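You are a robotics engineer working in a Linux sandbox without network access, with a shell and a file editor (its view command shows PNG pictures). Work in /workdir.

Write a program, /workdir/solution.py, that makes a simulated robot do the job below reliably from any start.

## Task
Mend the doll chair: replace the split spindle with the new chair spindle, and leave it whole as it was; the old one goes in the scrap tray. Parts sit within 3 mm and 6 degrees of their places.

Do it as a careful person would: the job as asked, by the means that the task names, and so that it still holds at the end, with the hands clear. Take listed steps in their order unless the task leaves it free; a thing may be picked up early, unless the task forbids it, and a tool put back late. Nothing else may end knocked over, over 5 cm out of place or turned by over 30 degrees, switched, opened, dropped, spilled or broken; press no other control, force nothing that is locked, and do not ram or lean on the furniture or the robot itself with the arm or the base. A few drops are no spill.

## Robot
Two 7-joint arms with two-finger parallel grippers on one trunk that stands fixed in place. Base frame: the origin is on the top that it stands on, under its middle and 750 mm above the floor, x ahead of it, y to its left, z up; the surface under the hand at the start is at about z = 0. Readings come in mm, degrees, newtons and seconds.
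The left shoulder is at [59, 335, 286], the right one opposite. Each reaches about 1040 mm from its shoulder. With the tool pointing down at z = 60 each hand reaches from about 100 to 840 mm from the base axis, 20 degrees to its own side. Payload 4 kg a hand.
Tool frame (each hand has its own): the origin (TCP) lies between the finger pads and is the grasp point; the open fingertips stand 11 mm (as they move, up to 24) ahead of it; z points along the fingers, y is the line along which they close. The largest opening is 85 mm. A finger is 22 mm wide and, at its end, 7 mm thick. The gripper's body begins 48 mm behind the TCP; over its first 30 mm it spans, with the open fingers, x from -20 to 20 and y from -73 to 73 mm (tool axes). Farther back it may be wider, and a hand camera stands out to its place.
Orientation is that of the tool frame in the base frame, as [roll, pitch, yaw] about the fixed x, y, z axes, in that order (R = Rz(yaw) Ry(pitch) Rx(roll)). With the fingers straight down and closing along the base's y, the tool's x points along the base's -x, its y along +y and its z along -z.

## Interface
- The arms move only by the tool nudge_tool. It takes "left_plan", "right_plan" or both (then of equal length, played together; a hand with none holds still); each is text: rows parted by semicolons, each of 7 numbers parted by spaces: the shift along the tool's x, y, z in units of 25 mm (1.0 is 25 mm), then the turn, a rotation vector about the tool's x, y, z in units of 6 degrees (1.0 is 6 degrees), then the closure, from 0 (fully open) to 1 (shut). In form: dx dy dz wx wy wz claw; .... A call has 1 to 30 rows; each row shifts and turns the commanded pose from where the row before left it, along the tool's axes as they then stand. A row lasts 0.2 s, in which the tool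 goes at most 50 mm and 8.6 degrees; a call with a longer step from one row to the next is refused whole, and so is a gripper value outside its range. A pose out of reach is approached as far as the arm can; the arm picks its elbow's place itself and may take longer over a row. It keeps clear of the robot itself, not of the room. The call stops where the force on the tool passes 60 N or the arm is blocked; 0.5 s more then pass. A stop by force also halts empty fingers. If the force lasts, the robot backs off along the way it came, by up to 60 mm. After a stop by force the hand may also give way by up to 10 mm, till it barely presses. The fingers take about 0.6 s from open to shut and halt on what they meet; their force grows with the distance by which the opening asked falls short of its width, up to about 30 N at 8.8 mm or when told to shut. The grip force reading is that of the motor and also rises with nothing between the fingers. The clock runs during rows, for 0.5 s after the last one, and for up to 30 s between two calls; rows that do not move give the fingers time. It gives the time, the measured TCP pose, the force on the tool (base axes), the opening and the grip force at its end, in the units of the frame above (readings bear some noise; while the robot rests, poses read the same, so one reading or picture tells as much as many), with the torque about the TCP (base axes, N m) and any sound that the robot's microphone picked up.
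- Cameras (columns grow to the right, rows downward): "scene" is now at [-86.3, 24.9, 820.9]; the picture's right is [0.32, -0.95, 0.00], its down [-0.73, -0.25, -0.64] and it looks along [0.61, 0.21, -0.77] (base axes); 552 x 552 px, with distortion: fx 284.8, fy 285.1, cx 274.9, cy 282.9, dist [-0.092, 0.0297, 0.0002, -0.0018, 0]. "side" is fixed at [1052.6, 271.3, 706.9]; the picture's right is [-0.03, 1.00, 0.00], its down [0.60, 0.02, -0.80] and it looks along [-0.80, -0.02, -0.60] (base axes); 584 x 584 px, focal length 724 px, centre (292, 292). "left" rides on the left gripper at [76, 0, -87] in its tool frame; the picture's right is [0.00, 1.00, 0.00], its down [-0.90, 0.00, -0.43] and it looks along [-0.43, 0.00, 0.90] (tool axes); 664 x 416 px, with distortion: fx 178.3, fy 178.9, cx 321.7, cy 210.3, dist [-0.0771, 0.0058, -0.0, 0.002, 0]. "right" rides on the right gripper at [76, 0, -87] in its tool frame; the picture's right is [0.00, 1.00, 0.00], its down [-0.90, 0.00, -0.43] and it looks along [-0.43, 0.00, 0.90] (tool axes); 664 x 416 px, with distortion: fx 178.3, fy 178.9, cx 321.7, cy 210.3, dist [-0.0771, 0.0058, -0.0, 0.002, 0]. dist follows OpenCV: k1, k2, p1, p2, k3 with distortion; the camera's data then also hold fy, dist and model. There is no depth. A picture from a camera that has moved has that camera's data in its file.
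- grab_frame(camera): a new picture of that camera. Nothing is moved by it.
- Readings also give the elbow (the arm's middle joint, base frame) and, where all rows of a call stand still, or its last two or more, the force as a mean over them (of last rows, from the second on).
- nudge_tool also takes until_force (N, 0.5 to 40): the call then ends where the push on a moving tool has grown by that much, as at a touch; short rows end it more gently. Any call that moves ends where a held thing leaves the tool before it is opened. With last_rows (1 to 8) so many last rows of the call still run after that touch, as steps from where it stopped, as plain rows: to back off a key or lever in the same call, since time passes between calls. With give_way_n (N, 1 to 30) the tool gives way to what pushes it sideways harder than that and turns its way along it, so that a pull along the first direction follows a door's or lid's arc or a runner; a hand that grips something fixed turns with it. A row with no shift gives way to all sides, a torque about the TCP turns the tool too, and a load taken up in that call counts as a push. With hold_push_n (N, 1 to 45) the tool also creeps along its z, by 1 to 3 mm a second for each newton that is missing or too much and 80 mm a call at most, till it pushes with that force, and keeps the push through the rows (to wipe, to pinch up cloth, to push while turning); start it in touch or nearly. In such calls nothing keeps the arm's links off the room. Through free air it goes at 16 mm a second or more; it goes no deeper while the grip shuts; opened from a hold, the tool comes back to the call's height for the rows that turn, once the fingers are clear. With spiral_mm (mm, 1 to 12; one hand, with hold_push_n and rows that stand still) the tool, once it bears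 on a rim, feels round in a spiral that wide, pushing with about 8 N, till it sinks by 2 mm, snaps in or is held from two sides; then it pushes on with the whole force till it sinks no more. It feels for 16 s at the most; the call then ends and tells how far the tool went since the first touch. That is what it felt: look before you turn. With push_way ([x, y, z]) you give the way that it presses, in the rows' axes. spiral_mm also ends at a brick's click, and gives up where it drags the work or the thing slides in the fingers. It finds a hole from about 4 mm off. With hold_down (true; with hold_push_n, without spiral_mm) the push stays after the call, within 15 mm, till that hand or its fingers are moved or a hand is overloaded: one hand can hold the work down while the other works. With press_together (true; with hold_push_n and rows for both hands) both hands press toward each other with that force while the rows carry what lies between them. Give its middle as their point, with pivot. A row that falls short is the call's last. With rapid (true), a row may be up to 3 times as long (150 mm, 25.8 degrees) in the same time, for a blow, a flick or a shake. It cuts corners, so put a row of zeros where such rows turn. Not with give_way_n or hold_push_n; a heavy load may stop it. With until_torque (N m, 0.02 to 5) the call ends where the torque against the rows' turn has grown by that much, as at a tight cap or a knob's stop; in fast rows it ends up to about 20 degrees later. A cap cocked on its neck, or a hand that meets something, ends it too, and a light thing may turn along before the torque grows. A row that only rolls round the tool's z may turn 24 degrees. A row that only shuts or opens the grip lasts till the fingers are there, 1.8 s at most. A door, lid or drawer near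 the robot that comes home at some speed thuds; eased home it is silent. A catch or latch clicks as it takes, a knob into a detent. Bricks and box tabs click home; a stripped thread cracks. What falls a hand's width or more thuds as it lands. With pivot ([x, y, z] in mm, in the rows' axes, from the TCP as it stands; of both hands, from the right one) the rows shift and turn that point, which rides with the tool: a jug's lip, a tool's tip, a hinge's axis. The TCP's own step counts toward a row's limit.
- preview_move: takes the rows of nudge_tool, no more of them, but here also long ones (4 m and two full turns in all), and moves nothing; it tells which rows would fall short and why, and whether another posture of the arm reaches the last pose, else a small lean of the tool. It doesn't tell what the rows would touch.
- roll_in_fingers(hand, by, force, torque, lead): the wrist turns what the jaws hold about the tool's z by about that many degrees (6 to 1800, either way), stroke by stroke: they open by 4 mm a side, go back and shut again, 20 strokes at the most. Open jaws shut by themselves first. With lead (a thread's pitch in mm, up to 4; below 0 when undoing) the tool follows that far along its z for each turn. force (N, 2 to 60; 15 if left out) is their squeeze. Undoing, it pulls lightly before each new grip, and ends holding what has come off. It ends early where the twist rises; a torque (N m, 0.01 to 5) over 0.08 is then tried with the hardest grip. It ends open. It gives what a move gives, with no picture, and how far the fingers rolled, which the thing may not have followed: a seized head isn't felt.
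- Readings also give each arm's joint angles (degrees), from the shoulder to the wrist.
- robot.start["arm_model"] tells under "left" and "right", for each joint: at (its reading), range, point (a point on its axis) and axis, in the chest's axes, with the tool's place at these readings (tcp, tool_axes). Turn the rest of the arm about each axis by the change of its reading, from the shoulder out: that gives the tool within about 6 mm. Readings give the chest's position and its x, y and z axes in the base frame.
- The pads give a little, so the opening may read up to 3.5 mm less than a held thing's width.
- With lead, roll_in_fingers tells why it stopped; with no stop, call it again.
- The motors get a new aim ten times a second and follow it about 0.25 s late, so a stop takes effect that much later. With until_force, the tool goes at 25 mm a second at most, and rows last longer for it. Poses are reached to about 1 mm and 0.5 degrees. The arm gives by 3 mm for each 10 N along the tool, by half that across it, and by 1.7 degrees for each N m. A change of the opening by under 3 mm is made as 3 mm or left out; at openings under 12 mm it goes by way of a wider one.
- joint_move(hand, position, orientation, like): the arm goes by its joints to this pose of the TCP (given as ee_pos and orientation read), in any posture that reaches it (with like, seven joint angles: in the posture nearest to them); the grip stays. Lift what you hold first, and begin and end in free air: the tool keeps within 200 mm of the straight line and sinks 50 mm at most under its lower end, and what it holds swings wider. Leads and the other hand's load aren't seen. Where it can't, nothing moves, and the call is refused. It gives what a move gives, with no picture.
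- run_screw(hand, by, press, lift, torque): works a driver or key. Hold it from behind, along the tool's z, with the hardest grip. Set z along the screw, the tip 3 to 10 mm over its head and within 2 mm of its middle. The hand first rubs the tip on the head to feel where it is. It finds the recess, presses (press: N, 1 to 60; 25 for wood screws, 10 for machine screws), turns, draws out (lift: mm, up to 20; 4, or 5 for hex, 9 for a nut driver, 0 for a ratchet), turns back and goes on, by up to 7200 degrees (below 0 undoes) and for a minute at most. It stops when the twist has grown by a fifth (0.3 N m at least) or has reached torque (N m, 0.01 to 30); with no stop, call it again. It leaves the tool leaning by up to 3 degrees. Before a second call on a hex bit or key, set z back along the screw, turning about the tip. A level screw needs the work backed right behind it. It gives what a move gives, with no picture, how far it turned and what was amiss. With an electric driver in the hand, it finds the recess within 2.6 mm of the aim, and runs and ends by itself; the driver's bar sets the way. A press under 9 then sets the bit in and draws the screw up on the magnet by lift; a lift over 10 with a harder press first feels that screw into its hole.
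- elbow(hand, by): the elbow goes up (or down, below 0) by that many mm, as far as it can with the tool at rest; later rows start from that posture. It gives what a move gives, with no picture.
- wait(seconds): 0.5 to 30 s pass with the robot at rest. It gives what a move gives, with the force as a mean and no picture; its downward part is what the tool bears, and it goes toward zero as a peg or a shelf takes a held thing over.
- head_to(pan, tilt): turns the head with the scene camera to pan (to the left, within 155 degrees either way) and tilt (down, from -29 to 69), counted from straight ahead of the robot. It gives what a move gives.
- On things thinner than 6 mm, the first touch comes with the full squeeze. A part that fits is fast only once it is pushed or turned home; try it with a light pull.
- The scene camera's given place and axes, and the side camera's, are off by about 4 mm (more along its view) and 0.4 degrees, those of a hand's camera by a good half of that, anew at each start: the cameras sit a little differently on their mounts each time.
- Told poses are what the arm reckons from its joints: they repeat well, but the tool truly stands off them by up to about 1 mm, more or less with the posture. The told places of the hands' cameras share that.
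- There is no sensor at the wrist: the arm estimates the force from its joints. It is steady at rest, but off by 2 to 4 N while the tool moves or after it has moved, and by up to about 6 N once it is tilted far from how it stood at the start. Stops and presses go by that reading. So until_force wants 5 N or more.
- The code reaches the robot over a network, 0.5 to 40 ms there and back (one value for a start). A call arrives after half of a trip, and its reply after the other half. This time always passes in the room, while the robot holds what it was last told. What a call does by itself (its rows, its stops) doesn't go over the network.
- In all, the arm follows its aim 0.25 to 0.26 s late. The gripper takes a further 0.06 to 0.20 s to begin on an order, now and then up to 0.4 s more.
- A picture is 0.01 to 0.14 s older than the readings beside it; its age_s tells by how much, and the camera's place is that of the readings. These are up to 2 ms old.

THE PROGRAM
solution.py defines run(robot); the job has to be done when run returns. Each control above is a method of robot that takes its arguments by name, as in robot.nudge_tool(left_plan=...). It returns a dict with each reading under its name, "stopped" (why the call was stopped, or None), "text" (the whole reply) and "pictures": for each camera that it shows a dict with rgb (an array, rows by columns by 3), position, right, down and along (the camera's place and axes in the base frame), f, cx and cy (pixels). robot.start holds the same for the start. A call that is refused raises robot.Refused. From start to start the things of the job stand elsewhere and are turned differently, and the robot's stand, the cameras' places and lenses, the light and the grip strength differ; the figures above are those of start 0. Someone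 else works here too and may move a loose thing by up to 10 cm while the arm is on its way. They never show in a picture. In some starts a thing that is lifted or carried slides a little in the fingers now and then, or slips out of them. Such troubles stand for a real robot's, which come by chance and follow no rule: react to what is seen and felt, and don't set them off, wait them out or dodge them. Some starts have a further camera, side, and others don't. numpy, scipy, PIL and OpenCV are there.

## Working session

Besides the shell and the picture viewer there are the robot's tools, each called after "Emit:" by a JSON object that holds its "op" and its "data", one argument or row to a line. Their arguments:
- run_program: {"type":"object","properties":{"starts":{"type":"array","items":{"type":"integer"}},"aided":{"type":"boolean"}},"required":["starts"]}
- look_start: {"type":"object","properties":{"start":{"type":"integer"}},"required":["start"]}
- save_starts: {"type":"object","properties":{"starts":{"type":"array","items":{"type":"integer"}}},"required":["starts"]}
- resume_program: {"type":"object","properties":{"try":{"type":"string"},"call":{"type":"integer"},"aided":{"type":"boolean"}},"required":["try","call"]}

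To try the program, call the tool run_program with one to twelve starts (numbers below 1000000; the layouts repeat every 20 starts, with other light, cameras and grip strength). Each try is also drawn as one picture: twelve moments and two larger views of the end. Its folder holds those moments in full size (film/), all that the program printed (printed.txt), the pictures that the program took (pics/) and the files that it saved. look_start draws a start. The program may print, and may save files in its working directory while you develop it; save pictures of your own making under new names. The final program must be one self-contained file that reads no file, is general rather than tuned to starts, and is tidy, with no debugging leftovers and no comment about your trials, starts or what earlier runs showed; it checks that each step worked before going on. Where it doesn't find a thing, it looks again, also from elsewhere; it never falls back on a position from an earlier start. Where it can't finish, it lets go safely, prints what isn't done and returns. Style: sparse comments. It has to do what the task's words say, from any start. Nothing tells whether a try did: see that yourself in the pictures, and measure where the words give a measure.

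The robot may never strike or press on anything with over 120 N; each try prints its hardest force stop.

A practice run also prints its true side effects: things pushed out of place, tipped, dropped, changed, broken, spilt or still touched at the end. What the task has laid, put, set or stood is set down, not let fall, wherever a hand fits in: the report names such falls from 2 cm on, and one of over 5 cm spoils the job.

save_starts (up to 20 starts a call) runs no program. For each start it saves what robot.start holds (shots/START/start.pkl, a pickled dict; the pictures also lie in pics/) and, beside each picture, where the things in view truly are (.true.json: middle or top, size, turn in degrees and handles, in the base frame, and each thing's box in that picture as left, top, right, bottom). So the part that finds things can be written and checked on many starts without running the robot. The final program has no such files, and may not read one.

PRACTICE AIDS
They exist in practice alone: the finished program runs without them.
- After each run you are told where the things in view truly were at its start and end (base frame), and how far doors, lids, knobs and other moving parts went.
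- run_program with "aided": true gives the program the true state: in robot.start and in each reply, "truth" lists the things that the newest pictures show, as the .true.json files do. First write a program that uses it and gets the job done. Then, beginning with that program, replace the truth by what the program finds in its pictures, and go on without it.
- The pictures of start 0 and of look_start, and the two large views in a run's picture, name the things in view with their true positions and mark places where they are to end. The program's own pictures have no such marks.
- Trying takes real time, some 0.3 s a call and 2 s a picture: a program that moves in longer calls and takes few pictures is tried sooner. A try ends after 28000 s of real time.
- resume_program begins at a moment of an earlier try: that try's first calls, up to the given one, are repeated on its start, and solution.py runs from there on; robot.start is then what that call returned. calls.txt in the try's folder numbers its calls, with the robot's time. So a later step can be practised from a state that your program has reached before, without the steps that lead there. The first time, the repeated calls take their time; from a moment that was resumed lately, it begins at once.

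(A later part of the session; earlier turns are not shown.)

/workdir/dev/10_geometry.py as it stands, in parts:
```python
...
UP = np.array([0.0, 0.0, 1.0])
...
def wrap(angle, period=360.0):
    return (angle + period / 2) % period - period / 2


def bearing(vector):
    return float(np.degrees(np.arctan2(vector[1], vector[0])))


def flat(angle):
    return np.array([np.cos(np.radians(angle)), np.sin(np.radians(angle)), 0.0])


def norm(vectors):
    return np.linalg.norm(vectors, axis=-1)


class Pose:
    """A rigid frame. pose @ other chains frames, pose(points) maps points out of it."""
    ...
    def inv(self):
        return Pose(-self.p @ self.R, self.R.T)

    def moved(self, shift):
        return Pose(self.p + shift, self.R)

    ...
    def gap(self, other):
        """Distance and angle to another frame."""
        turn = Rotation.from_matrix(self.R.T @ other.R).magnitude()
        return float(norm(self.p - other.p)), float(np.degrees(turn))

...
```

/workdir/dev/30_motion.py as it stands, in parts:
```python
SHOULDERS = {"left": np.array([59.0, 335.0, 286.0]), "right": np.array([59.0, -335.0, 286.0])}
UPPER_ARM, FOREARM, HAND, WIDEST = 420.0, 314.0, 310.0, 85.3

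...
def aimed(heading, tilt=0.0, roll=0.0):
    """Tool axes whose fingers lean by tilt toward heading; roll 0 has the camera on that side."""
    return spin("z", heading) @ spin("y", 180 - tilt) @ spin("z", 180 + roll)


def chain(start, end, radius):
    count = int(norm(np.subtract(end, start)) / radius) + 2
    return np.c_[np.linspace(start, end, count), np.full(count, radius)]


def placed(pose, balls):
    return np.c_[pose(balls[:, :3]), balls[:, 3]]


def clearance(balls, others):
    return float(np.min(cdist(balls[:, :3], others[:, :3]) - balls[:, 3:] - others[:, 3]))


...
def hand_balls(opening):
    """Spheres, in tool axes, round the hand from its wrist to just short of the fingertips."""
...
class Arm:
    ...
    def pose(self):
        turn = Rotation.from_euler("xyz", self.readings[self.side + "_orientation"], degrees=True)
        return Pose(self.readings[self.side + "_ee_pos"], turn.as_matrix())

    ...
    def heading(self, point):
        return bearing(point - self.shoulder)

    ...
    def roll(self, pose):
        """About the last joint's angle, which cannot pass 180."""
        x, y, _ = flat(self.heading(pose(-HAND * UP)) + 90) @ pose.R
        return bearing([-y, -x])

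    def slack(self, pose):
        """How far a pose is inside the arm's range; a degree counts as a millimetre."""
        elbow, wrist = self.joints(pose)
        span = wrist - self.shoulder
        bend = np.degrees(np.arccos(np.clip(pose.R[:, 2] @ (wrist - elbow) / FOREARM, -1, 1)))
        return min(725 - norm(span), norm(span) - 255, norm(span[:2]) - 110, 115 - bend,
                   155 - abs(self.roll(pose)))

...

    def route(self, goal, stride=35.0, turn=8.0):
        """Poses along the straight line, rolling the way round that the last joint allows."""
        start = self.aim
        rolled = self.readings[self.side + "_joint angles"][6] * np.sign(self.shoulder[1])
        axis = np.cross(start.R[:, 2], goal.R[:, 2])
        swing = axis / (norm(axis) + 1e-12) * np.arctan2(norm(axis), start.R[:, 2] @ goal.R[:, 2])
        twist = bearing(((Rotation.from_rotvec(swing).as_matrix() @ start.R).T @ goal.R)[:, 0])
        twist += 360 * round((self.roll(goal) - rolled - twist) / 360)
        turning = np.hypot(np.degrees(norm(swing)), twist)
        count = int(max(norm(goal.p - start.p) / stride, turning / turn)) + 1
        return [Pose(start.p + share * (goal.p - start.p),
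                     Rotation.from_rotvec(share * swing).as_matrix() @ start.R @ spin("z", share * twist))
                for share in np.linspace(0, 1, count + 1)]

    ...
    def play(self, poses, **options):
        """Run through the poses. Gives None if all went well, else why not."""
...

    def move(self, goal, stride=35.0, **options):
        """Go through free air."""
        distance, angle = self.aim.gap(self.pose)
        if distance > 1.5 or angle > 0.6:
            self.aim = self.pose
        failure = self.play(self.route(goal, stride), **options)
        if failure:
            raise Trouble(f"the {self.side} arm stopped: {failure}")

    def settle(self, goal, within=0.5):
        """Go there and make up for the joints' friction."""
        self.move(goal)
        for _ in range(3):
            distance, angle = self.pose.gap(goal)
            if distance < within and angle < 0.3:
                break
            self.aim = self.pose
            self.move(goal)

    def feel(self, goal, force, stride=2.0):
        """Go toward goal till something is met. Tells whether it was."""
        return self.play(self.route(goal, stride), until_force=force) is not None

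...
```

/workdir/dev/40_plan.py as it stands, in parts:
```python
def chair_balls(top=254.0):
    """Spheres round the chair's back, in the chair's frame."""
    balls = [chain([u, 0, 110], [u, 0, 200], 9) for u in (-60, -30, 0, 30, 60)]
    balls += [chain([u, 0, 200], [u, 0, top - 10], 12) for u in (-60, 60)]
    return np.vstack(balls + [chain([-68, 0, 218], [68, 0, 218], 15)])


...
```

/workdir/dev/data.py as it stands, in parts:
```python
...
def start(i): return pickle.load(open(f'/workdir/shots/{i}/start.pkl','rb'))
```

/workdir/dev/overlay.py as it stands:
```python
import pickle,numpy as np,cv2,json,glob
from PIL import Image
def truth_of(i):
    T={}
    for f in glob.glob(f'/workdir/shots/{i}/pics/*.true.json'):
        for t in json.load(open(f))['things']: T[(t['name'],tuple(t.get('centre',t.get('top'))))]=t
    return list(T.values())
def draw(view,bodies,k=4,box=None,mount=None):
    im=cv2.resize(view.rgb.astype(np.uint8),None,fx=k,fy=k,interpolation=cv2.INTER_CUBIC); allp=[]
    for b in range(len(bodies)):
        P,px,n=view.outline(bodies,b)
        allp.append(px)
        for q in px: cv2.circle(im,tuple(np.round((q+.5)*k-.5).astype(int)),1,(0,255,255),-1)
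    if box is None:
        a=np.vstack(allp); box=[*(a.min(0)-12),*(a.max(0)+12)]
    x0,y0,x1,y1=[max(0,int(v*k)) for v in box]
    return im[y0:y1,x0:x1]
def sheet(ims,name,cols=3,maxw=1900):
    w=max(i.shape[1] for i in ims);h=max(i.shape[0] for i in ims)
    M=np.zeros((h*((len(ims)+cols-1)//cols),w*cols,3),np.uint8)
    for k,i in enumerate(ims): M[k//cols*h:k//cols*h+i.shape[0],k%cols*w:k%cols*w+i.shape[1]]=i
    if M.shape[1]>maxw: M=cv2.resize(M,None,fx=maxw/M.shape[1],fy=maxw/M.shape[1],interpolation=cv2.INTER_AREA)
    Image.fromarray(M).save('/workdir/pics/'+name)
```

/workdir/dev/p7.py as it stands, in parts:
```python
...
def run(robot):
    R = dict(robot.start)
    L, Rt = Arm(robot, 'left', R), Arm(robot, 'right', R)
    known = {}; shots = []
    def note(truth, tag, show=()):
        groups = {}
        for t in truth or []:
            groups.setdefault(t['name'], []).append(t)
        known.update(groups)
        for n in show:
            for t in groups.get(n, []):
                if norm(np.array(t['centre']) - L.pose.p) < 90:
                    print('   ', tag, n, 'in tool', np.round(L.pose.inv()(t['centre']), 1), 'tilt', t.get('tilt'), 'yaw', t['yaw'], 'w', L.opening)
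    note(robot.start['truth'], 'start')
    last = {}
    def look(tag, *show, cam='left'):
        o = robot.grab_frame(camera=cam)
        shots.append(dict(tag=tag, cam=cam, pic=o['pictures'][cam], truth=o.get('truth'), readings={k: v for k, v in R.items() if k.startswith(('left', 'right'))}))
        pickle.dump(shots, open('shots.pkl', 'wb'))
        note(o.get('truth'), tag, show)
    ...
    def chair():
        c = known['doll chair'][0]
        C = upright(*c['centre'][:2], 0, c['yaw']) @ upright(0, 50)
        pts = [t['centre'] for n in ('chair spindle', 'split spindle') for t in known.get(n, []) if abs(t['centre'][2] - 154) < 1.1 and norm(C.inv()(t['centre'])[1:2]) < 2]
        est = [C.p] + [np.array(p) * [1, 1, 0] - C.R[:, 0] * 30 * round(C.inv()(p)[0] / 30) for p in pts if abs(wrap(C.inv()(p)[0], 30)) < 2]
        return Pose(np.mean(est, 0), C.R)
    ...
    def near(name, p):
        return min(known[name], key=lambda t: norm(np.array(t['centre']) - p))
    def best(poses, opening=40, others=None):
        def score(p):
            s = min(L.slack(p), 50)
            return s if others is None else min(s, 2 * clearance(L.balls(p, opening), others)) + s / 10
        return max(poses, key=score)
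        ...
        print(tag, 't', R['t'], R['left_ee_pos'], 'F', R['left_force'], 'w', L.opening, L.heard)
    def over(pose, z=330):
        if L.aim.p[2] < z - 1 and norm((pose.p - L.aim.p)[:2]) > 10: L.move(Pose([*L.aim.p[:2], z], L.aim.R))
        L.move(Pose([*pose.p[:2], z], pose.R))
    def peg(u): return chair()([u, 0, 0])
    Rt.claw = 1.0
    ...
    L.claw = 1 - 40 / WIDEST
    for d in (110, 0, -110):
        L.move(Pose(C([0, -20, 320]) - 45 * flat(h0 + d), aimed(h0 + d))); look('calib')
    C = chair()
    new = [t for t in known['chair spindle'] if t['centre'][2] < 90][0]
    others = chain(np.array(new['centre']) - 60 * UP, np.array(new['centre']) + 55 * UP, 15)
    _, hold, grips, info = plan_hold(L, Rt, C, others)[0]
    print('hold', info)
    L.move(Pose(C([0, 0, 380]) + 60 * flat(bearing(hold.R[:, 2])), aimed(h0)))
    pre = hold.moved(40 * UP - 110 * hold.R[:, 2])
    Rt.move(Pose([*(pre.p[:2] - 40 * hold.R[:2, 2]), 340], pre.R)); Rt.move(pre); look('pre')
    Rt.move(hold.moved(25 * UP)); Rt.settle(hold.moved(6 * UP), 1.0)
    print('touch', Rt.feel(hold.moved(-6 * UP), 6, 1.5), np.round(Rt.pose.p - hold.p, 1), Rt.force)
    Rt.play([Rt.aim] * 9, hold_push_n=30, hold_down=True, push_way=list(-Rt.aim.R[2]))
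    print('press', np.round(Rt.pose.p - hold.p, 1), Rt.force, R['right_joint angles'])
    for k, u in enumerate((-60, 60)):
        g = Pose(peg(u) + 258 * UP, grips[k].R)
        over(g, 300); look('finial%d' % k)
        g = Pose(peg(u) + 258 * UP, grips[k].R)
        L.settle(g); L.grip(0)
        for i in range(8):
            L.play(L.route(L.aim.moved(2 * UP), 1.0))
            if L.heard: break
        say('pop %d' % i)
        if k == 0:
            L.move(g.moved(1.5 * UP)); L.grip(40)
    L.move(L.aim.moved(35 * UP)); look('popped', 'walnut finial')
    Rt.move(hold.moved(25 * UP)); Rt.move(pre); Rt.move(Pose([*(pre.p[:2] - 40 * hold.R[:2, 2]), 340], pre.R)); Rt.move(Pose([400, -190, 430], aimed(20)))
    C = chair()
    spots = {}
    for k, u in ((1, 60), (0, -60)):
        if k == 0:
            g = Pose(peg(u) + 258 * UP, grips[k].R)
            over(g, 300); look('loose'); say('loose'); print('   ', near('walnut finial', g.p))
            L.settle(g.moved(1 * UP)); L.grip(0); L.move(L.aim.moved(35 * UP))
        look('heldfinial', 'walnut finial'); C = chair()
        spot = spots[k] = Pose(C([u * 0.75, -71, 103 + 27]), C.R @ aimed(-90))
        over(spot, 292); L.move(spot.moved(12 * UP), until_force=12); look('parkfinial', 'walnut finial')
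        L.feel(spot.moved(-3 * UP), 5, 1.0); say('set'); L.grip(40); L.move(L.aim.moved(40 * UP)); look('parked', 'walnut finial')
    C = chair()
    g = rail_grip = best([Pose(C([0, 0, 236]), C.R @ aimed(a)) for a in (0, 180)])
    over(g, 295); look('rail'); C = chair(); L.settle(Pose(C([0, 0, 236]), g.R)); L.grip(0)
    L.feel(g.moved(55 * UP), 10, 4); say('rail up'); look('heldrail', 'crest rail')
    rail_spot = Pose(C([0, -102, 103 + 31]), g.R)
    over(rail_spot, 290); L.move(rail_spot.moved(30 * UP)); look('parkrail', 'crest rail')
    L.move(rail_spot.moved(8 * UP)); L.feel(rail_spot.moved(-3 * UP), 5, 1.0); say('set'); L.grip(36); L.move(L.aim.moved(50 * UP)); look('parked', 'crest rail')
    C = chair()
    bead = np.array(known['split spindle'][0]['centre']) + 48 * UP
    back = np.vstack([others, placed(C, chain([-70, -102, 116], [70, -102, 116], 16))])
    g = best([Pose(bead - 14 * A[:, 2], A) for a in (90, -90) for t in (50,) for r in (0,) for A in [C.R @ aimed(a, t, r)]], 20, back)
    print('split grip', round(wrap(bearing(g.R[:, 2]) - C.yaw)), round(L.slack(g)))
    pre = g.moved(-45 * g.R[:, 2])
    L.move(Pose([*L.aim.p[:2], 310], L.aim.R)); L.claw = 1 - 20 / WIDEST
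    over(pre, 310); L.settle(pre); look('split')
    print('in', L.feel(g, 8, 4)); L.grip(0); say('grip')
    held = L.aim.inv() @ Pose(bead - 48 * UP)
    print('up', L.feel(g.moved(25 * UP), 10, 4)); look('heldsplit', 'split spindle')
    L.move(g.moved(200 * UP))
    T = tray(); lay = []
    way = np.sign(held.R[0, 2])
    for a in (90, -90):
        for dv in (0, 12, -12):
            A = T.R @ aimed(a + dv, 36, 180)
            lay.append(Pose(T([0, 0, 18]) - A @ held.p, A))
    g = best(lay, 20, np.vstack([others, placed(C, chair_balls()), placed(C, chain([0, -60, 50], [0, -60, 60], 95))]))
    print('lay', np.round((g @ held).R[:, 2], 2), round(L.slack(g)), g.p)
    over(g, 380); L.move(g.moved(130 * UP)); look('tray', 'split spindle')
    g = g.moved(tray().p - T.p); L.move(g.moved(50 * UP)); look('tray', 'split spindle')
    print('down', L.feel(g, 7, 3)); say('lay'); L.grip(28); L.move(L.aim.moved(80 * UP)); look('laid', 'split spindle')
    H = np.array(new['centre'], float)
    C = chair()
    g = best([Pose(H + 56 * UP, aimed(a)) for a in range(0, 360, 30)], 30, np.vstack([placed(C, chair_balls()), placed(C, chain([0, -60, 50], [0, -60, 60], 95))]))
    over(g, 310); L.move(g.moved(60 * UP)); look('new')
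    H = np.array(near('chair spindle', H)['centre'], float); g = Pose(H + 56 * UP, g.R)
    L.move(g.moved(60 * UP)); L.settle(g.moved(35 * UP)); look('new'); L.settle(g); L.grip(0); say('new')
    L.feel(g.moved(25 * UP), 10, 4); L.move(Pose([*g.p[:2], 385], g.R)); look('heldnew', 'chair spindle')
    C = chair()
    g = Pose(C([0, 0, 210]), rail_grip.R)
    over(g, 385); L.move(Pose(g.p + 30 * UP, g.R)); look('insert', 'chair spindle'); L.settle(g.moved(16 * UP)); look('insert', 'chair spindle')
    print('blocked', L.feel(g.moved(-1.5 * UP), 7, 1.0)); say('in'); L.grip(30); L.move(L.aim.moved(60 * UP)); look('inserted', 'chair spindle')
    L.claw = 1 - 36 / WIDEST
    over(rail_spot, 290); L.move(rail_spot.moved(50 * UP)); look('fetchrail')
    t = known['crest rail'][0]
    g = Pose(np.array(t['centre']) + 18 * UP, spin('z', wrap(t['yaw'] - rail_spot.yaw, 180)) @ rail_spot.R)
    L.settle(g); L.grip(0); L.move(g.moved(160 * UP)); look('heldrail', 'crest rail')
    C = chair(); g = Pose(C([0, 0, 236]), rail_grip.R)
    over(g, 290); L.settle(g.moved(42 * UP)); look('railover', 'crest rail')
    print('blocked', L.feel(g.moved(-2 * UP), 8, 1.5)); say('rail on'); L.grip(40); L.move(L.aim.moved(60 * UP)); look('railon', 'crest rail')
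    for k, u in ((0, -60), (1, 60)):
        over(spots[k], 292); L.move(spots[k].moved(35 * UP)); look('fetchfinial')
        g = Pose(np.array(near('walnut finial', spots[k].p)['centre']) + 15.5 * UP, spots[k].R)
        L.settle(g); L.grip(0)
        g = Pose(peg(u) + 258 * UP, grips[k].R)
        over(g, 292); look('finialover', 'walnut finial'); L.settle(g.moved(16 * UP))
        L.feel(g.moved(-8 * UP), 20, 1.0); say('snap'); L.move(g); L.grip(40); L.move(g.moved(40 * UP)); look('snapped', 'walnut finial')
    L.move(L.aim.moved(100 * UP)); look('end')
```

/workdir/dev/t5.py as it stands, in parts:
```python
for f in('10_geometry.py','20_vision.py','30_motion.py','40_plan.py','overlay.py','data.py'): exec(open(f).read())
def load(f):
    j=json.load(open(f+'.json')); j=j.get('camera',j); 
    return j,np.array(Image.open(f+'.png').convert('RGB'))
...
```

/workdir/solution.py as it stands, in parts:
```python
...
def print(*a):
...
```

```bash
cd /workdir/runs; tail -8 016_start10/log.txt | cut -c1-140; for s in 1 7 10 12 2; do echo == $s; grep "in tool" 016_start$s/log.txt | grep -v "parked\|snapped\|railon\|72\.[0-9]\]" | awk '{$2="";$3="";$4="";$5="";print}' | tr -s ' ' | tr '\n' ';' | sed 's/yaw [-0-9.]* //g'; echo; done; tail -12 016_start10/calls.txt; ls 016_start10/pics | tail -8
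```

```text
rail on t 210.5 [526.4, 444.0, 235.9] F [2.4, 0.4, 6.3] w 20.1 
    railon crest rail in tool [ 0.6  0.3 73.3] tilt 0 yaw 70.0 w 39.9
    finialover walnut finial in tool [ 0.1 -0.1 16.1] tilt 0 yaw 70.0 w 20.8
snap t 230.8 [506.1, 388.2, 258.8] F [-1.2, -1.3, 16.7] w 20.8 heard: snap
    snapped walnut finial in tool [ 0.7  0.1 45.3] tilt 0 yaw 71.0 w 39.9
    finialover walnut finial in tool [ 1.4 -0.4 16.6] tilt 3 yaw 95.0 w 19.5
snap t 254.3 [547.1, 502.2, 270.1] F [0.5, 0.3, 0.5] w 19.1 
    snapped walnut finial in tool [ 1.2  0.1 55.5] tilt 0 yaw 95.0 w 39.6
== 1
popped [ 0.8 -0. 16.2] tilt 0 w 20.7;heldfinial [ 0.6 0.4 16. ] tilt 0 w 20.7;parkfinial [ 0.8 -0.6 15.6] tilt 0 w 20.7;heldfinial [-0.2 0.3 14.5] tilt 0 w 20.7;parkfinial [-0.6 -0. 14.9] tilt 1 w 20.7;heldrail [-0.5 -0.2 17.8] tilt 0 w 19.9;parkrail [-0.2 -0.6 18.3] tilt 0 w 19.9;heldsplit [-36. -0.6 43.5] tilt 0 w 12.1;tray [-36.3 -0.2 44.1] tilt 85 w 12.1;tray [-37.3 -0.2 42.9] tilt 85 w 12.1;heldnew [-1.4 -0.6 55.6] tilt 0 w 12.1;insert [-1.2 -0.6 55.8] tilt 0 w 12.1;insert [-29. -0.5 84.8] tilt 0 w 12.1;insert [29.8 -0.4 71.7] tilt 0 w 12.1;insert [-0.7 -0.8 55.7] tilt 0 w 12.1;insert [-29.9 -1. 71.7] tilt 0 w 12.1;heldrail [-0.9 -0.3 18. ] tilt 0 w 19.9;railover [-0.3 0.1 16.9] tilt 0 w 19.9;finialover [-1. -0.2 16.7] tilt 0 w 20.7;finialover [-0.9 -0.4 15.5] tilt 0 w 20.7;
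== 7
popped [ 0.6 -0.3 15.5] tilt 0 w 20.8;heldfinial [ 1.3 -0.4 15.2] tilt 0 w 20.8;parkfinial [ 1.4 0.2 14.8] tilt 0 w 20.8;heldfinial [-0.1 -1.1 14.3] tilt 1 w 20.8;parkfinial [-0.3 0. 14.5] tilt 1 w 20.8;heldrail [-0.3 0.5 18.3] tilt 0 w 20.0;parkrail [-1.1 -0.3 18.3] tilt 1 w 20.0;heldsplit [-37.6 0.3 43.6] tilt 1 w 12.0;tray [-37.9 -0.1 43.3] tilt 86 w 12.0;tray [-38. -0.2 43. ] tilt 85 w 12.0;heldnew [ 0. 0.9 56.8] tilt 0 w 12.0;insert [-0.2 0.5 56.9] tilt 0 w 12.0;insert [ 0.2 -0.2 56.1] tilt 0 w 12.0;heldrail [ 0. -0.2 18.2] tilt 0 w 20.0;railover [ 0.5 -0.3 18.4] tilt 0 w 20.0;finialover [ 0.4 -0.2 15.2] tilt 1 w 20.8;finialover [-0.3 -0.1 16.3] tilt 0 w 20.8;
== 10
popped [-0.2 -0. 15. ] tilt 0 w 20.8;heldfinial [-0.7 -0.4 14.7] tilt 0 w 20.8;parkfinial [-0.7 -0.7 14.8] tilt 0 w 20.8;heldfinial [ 0.2 -0.7 15. ] tilt 1 w 20.8;parkfinial [ 0.4 0.3 14.7] tilt 1 w 20.8;heldrail [ 1.3 -0.3 18.5] tilt 0 w 20.1;parkrail [ 0.7 -0.2 18.4] tilt 0 w 20.1;heldsplit [-36.6 -0.7 43.3] tilt 1 w 11.9;tray [-35.6 -0. 45.1] tilt 82 w 11.9;tray [-35.3 -0. 45.2] tilt 82 w 11.9;heldnew [-0.2 0.1 56.8] tilt 0 w 11.9;insert [-0.7 -0.3 56.8] tilt 0 w 11.9;insert [-29.7 0.1 71.9] tilt 0 w 11.9;insert [-1. 0.2 56.8] tilt 1 w 11.9;insert [30.1 0.5 71.7] tilt 0 w 11.9;heldrail [ 1. -0.5 18.1] tilt 0 w 20.1;railover [ 0.8 -0.1 17.9] tilt 1 w 20.1;finialover [ 0.1 -0.1 16.1] tilt 0 w 20.8;finialover [ 1.4 -0.4 16.6] tilt 3 w 19.5;
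== 12
popped [-0.7 -0.2 15.4] tilt 0 w 20.8;heldfinial [-1.1 0.6 15. ] tilt 0 w 20.8;parkfinial [-0.3 -0.6 14.7] tilt 0 w 20.8;heldfinial [ 0.8 0.4 15.4] tilt 0 w 20.8;parkfinial [ 0.7 -0.2 15.1] tilt 0 w 20.8;heldrail [ 1. -0.4 17.8] tilt 0 w 20.0;parkrail [ 0.6 0.1 17.5] tilt 0 w 20.0;heldsplit [-35.9 -0.6 44. ] tilt 0 w 12.0;
== 2
popped [-0.9 0. 15.6] tilt 0 w 20.7;heldfinial [-1.1 -0.2 14.9] tilt 0 w 20.7;parkfinial [-0.8 -0.1 15.4] tilt 0 w 20.7;heldfinial [ 0.1 -0.3 14.7] tilt 0 w 20.7;parkfinial [ 1. -0.3 14.4] tilt 0 w 20.7;heldrail [ 1.6 -0. 18.1] tilt 0 w 19.9;parkrail [ 0.9 -0.6 17.4] tilt 0 w 19.9;
188 246.6 s grab_frame
189 247.3 s nudge_tool
190 248.0 s nudge_tool
191 249.5 s nudge_tool
192 250.2 s nudge_tool
193 254.3 s nudge_tool
194 255.1 s nudge_tool
195 256.2 s nudge_tool
196 257.3 s nudge_tool
197 257.3 s grab_frame
198 258.4 s nudge_tool
199 258.5 s grab_frame
210_left.json
210_left.png
218_left.json
218_left.png
228_left.json
228_left.png
230_left.json
230_left.png
```

```bash
cd /workdir/dev; python3 - <<'E'
import pickle,cv2,numpy as np
exec(open('overlay.py').read())
S=pickle.load(open('../runs/016_start10/shots.pkl','rb'))
ims=[]
for s in S[-7:-1]:
    print(s['tag'],s['readings']['left_ee_pos'],s['readings']['left_grip_width'],s['readings']['left_finger_force'],[(t['centre'],t['yaw'],t['tilt'],t['foot_top_z']) for t in s['truth'] if 'finial' in t['name']])
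    ims.append(cv2.resize((255*(s['pic']['rgb'][110:310,220:420]/255)**.7).astype(np.uint8),None,fx=3,fy=3,interpolation=cv2.INTER_CUBIC))
sheet(ims,'a.png',3)
E
cat > q.py <<'E'


def run(robot):
    print(robot.start['text'][-700:])
E
cp q.py ../solution.py
```

```text
fetchfinial [577.6, 376.6, 165.3] 40.3 0.0 [([578.0, 380.0, 115.0], 69.0, 0, [103.0, 126.0]), ([608.0, 464.0, 115.0], -19.0, 0, [103.0, 126.0])]
finialover [505.8, 388.9, 292.1] 20.8 43.1 [([506.0, 389.0, 276.0], 70.0, 0, [265.0, 288.0]), ([608.0, 464.0, 115.0], -19.0, 0, [103.0, 126.0])]
snapped [505.7, 389.4, 288.3] 39.9 0.1 [([506.0, 389.0, 243.0], 71.0, 0, [231.0, 254.0]), ([608.0, 464.0, 115.0], -19.0, 0, [103.0, 126.0])]
fetchfinial [609.5, 460.3, 165.2] 39.9 0.2 [([506.0, 389.0, 243.0], 71.0, 0, [231.0, 254.0]), ([608.0, 464.0, 115.0], -19.0, 0, [103.0, 126.0])]
finialover [546.9, 500.5, 292.6] 19.5 42.5 [([506.0, 389.0, 243.0], 71.0, 0, [231.0, 254.0]), ([547.0, 502.0, 276.0], 95.0, 3, [264.0, 289.0])]
snapped [546.8, 500.9, 298.5] 39.6 0.0 [([506.0, 390.0, 243.0], 70.0, 0, [231.0, 254.0]), ([547.0, 502.0, 243.0], 95.0, 0, [231.0, 254.0])]
```

View /workdir/pics/a.png

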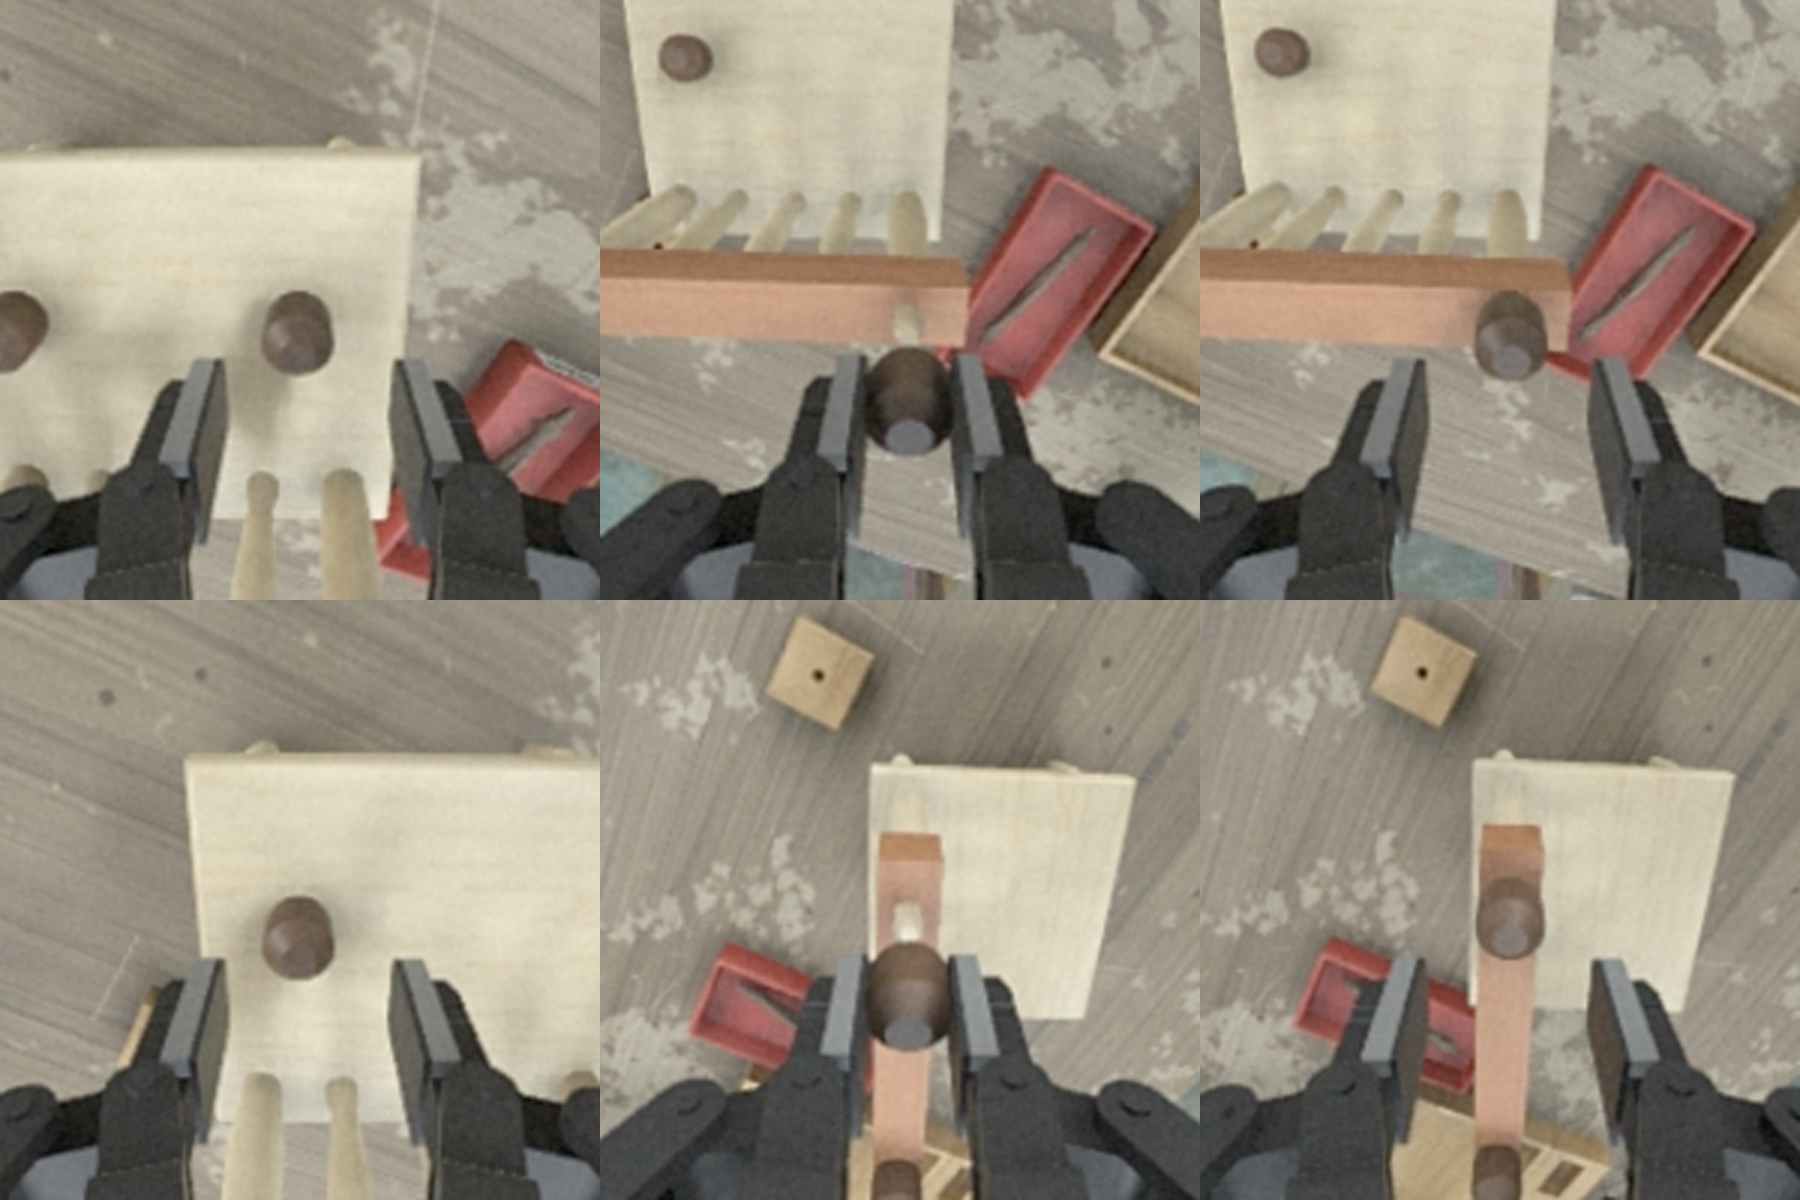

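Emit:
{"op": "resume_program", "data": {
  "try": "016_start10",
  "call": 193
}}

```text
start 10: the program ran to its end; ended at 254 s after 0 calls; force stops 0; side effects: chair finial1 is still touched; picture: runs/017_start10/film.png
truly, at the start (base frame, mm): doll chair middle [576.0, 427.0, 122.0], turned 72.0 degrees; chair spindle middle [519.0, 414.0, 154.0], turned 72.0 degrees; chair spindle middle [512.0, 576.0, 71.0], turned 44.0 degrees; chair spindle middle [537.0, 471.0, 154.0], turned 72.0 degrees; crest rail middle [528.0, 442.0, 218.0], turned 72.0 degrees; walnut finial middle [510.0, 385.0, 243.0], turned 72.0 degrees; walnut finial middle [547.0, 500.0, 243.0], turned 72.0 degrees; split spindle middle [528.0, 442.0, 154.0], turned 72.0 degrees; chair scrap top [392.0, 326.0, 5.0], turned 45.0 degrees; scrap tray middle [392.0, 326.0, 15.0], turned 45.0 degrees; oak gift tray middle [354.0, 124.0, 15.0], turned 45.0 degrees; spindle holder middle [512.0, 576.0, 10.0], turned 44.0 degrees; oil bottle middle [549.0, 45.0, 45.0], turned 45.0 degrees
truly, at the end (base frame, mm): doll chair middle [574.0, 428.0, 122.0], turned 70.0 degrees; chair spindle middle [516.0, 417.0, 154.0], turned 70.0 degrees; chair spindle middle [526.0, 445.0, 154.0], turned 54.0 degrees; chair spindle middle [537.0, 473.0, 154.0], turned 70.0 degrees; crest rail middle [527.0, 445.0, 218.0], turned 70.0 degrees; walnut finial middle [506.0, 389.0, 243.0], turned 71.0 degrees; walnut finial middle [547.0, 504.0, 254.0], turned 95.0 degrees; split spindle middle [393.0, 324.0, 12.0], turned 33.0 degrees; chair scrap top [391.0, 324.0, 5.0], turned 45.0 degrees; spindle holder middle [513.0, 576.0, 10.0], turned 44.0 degrees; scrap tray middle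 [391.0, 324.0, 15.0], turned 45.0 degrees; beeswax tin middle [434.0, -69.0, 15.0], turned 45.0 degrees
73.4, -4.2, 76.9, -49.0]
left_elbow: [261.0, 389.9, 650.0]
right_ee_pos: [398.5, -189.0, 430.0]
right_orientation: [-180.0, 0.1, 19.8]
right_force: [1.7, 0.5, 1.3]
right_wrist_torque: [-0.03, 0.35, 0.24]
right_grip_width: 0.0
right_finger_force: 34.3
right_joint angles: [42.3, 7.4, 24.0, 76.5, -3.0, 96.9, 0.9]
right_elbow: [106.0, -296.1, 703.0]
left joints allow a turn about the tool's z of: [270.0, -160.0]
chest position: [0.2, 0.0, 285.8]
chest axes: [[1.0, 0.0, 0.0], [0.0, 1.0, 0.0], [0.0, 0.0, 1.0]]
head pan, tilt: [38.8, 42.2]
stopped in row 18 (left hand): the force on the tool changed by as much as was asked; the commanded pose now lies on the row's line, as far along as the tool got
```

```bash
cd /workdir/dev
python3 - <<'E'
s=open('30_motion.py').read()
s=s.replace('''    def route(self, goal, stride=35.0, turn=8.0):
        """Poses along the straight line, rolling the way round that the last joint allows."""
        start = self.aim
        rolled = self.readings[self.side + "_joint angles"][6] * np.sign(self.shoulder[1])
''','''    def route(self, start, goal, stride=40.0, turn=8.4):
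        """Poses along the straight line, rolling the way round that the last joint allows."""
        rolled = self.roll(start)
        if abs(rolled) > MOST_ROLL:
            rolled = self.readings[self.side + "_joint angles"][6] * np.sign(self.shoulder[1])
''')
s=s.replace("self.route(goal, stride)","self.route(self.aim, goal, stride)").replace("155 - abs(self.roll(pose))","MOST_ROLL - abs(self.roll(pose))")
s=s.replace("UPPER_ARM, FOREARM, HAND, WIDEST = 420.0, 314.0, 310.0, 85.3","UPPER_ARM, FOREARM, HAND, WIDEST, MOST_ROLL = 420.0, 314.0, 310.0, 85.3, 155.0")
s=s.replace("def move(self, goal, stride=35.0","def move(self, goal, stride=40.0")
s=s.replace('''    def settle(''','''    def travel(self, goal, obstacles, cargo=np.zeros((0, 4))):
        """Go up, across and down to goal by a low way that is clear and within reach."""
        body = np.vstack([hand_balls(round(self.opening)), cargo])
        start, ways = self.aim, []
        for lift in range(0, 330, 20):
            ends = [pose.moved((max(start.p[2], goal.p[2]) + lift - pose.p[2]) * UP) for pose in (start, goal)]
            turns = [pose.R for pose in self.route(*ends, turn=4)]
            half = turns[len(turns) // 2]
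            for first, last in (start.R, goal.R), (start.R, half), (half, goal.R):
                stops = [start, Pose(ends[0].p, first), Pose(ends[1].p, last), goal]
                legs = [self.route(a, b, 20) for a, b in itertools.pairwise(stops)]
                swept = [placed(pose, body) for leg, checked in zip(legs, (first is half, True, last is half))
                         if checked for pose in leg]
                room = min(clearance(balls, obstacles) for balls in swept)
                if norm(ends[0].p - ends[1].p) > 120:
                    room = min(room, min(placed(pose, body)[:, 2].min() for pose in legs[1]) - 110)
                slack = min(self.slack(pose) for leg in legs for pose in leg) - min(self.slack(start), 0)
                ways.append((min(room, 20) + 3 * min(slack, 0) - (first is half or last is half), stops))
            if max(score for score, _ in ways) >= 19:
                break
        for stop in max(ways, key=lambda way: way[0])[1][1:]:
            if max(stop.gap(self.aim)) > 0.3:
                self.move(stop, 20.0 if stop.p[2] < self.aim.p[2] - 1 else 40.0)

    def settle(''')
open('30_motion.py','w').write(s)

s=open('p7.py').read()
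s=s.replace("    R = dict(robot.start)\n","""    R = dict(robot.start)
    nudge = robot.nudge_tool
    class Logged:
        def nudge_tool(self, **k):
            r = nudge(**k)
            tail = [x for x in r['text'].split('\\n') if not re.match(r'(t:|left_|right_|chest|head pan|left joints|right joints|stops so)', x)]
            if tail: print('      #', r['t'], ' | '.join(tail)[:260])
            return r
    real, robot = robot, Logged(); robot.start = real.start; robot.grab_frame = real.grab_frame
""")
s=s.replace("""    def over(pose, z=330):
        if L.aim.p[2] < z - 1 and norm((pose.p - L.aim.p)[:2]) > 10: L.move(Pose([*L.aim.p[:2], z], L.aim.R))
        L.move(Pose([*pose.p[:2], z], pose.R))
""","""    def stuff():
        C = chair()
        return np.vstack([others, placed(C, chair_balls()), placed(C, np.vstack([chain([-50, v, z], [50, v, z], 30) for v in (-10, -50, -92) for z in (40, 100)]))])
    def go(pose, cargo=np.zeros((0, 4))): L.travel(pose, stuff(), cargo)
    def over(pose, z=330): go(Pose([*pose.p[:2], z], pose.R), cargo)
    cargo = np.zeros((0, 4))
""")
s=s.replace("L.move(Pose(C([0, 0, 380]) + 60 * flat(bearing(hold.R[:, 2])), aimed(h0)))","L.move(Pose(C([0, 0, 340]) - 70 * flat(h0) + 50 * flat(h0 + 90), aimed(h0)))")
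a=s.index("    print('touch'"); b=s.index("    for k, u in enumerate((-60, 60)):")
s=s[:a]+"""    Rt.move(hold.moved(-1 * UP), 2); free = Rt.force; way = -UP - 0.55 * flat(Rt.heading(hold.p)); touch = Rt.aim
    for i in range(6):
        Rt.play(Rt.route(Rt.aim, Rt.aim.moved(3 * way), 1.5)); print('press', np.round(Rt.pose.p - hold.p, 1), np.round(Rt.force - free, 1))
        if (Rt.force - free)[2] > 22: break
"""+s[b:]
s=s.replace("L.route(L.aim.moved(2 * UP), 1.0)","L.route(L.aim, L.aim.moved(2 * UP), 1.0)")
s=s.replace("    Rt.move(hold.moved(25 * UP)); Rt.move(pre);","    print('still', np.round(Rt.pose.p - hold.p, 1), np.round(Rt.force - free, 1)); Rt.play(Rt.route(Rt.aim, touch, 3)); Rt.move(hold.moved(25 * UP)); Rt.move(pre);")
s=s.replace("over(spot, 292); L.move(spot.moved(12 * UP), until_force=12);","go(spot.moved(12 * UP), chain([0, 0, 15], [0, 0, 16], 14));")
s=s.replace("over(rail_spot, 290); L.move(rail_spot.moved(30 * UP));","go(rail_spot.moved(30 * UP), chain([-70, 0, 18], [70, 0, 18], 16));")
a=s.index("    g = best([Pose(bead - 14"); b=s.index("    print('in', L.feel(g, 8, 4))")
s=s[:a]+"""    g = max([Pose(bead - 14 * A[:, 2], A) for a in (90, -90) for t in (55, 47, 40, 33) for r in (0,) for A in [C.R @ aimed(a, t, r)]], key=lambda p: 3 * min(L.slack(p), L.slack(p.moved(50 * UP - 45 * p.R[:, 2])), 8) + p.lean)
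    alpha = g.lean
    print('split grip', round(wrap(bearing(g.R[:, 2]) - C.yaw)), round(alpha), round(L.slack(g)))
    pre = g.moved(-45 * g.R[:, 2])
    L.claw = 1 - 20 / WIDEST
    go(pre); L.settle(pre); look('split')
"""+s[b:]
s=s.replace("    L.move(g.moved(200 * UP))\n","    cargo = placed(held, chain([0, 0, -58], [0, 0, 58], 8)); L.move(g.moved(40 * UP)); L.move(L.aim.moved(-50 * g.R[:, 2] * [1, 1, 0]))\n")
s=s.replace("aimed(a + dv, 36, 180)","aimed(a + dv, 90 - alpha - 6, 180)").replace("T([0, 0, 18])","T([0, 0, 19])")
s=s.replace("over(g, 380); L.move(g.moved(130 * UP)); look","go(g.moved(130 * UP), cargo); look")
s=s.replace("    over(g, 310); L.move(g.moved(60 * UP)); look('new')","    go(g.moved(60 * UP)); look('new')")
s=s.replace("L.move(Pose([*g.p[:2], 385], g.R)); look('heldnew'","L.move(g.moved(100 * UP)); cargo = chain([0, 0, 0], [0, 0, 112], 8); look('heldnew'")
s=s.replace("over(g, 385); L.move(Pose(g.p + 30 * UP, g.R));","go(g.moved(30 * UP), cargo); cargo = np.zeros((0, 4));")
s=s.replace("over(rail_spot, 290); L.move(rail_spot.moved(50 * UP));","go(rail_spot.moved(50 * UP));")
s=s.replace("over(spots[k], 292); L.move(spots[k].moved(35 * UP));","go(spots[k].moved(35 * UP));")
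s=s.replace("""look('finialover', 'walnut finial'); L.settle(g.moved(16 * UP))""","""look('finialover', 'walnut finial')
        off = L.pose.inv()(near('walnut finial', L.pose.p)['centre']); g = Pose(peg(u) + 258 * UP - 0.7 * off[0] * g.R[:, 0], g.R); L.settle(g.moved(16 * UP))""")
s=s.replace("L.move(L.aim.moved(100 * UP)); look('end')","go(Pose(C([0, 0, 320]) - 70 * flat(h0), aimed(h0))); look('end')")
open('p7.py','w').write(s)
E
cat 10_geometry.py 20_vision.py 30_motion.py 40_plan.py p7.py > ../solution.py; python3 -c "import ast;ast.parse(open('../solution.py').read())"
```

```text
(no output)
```

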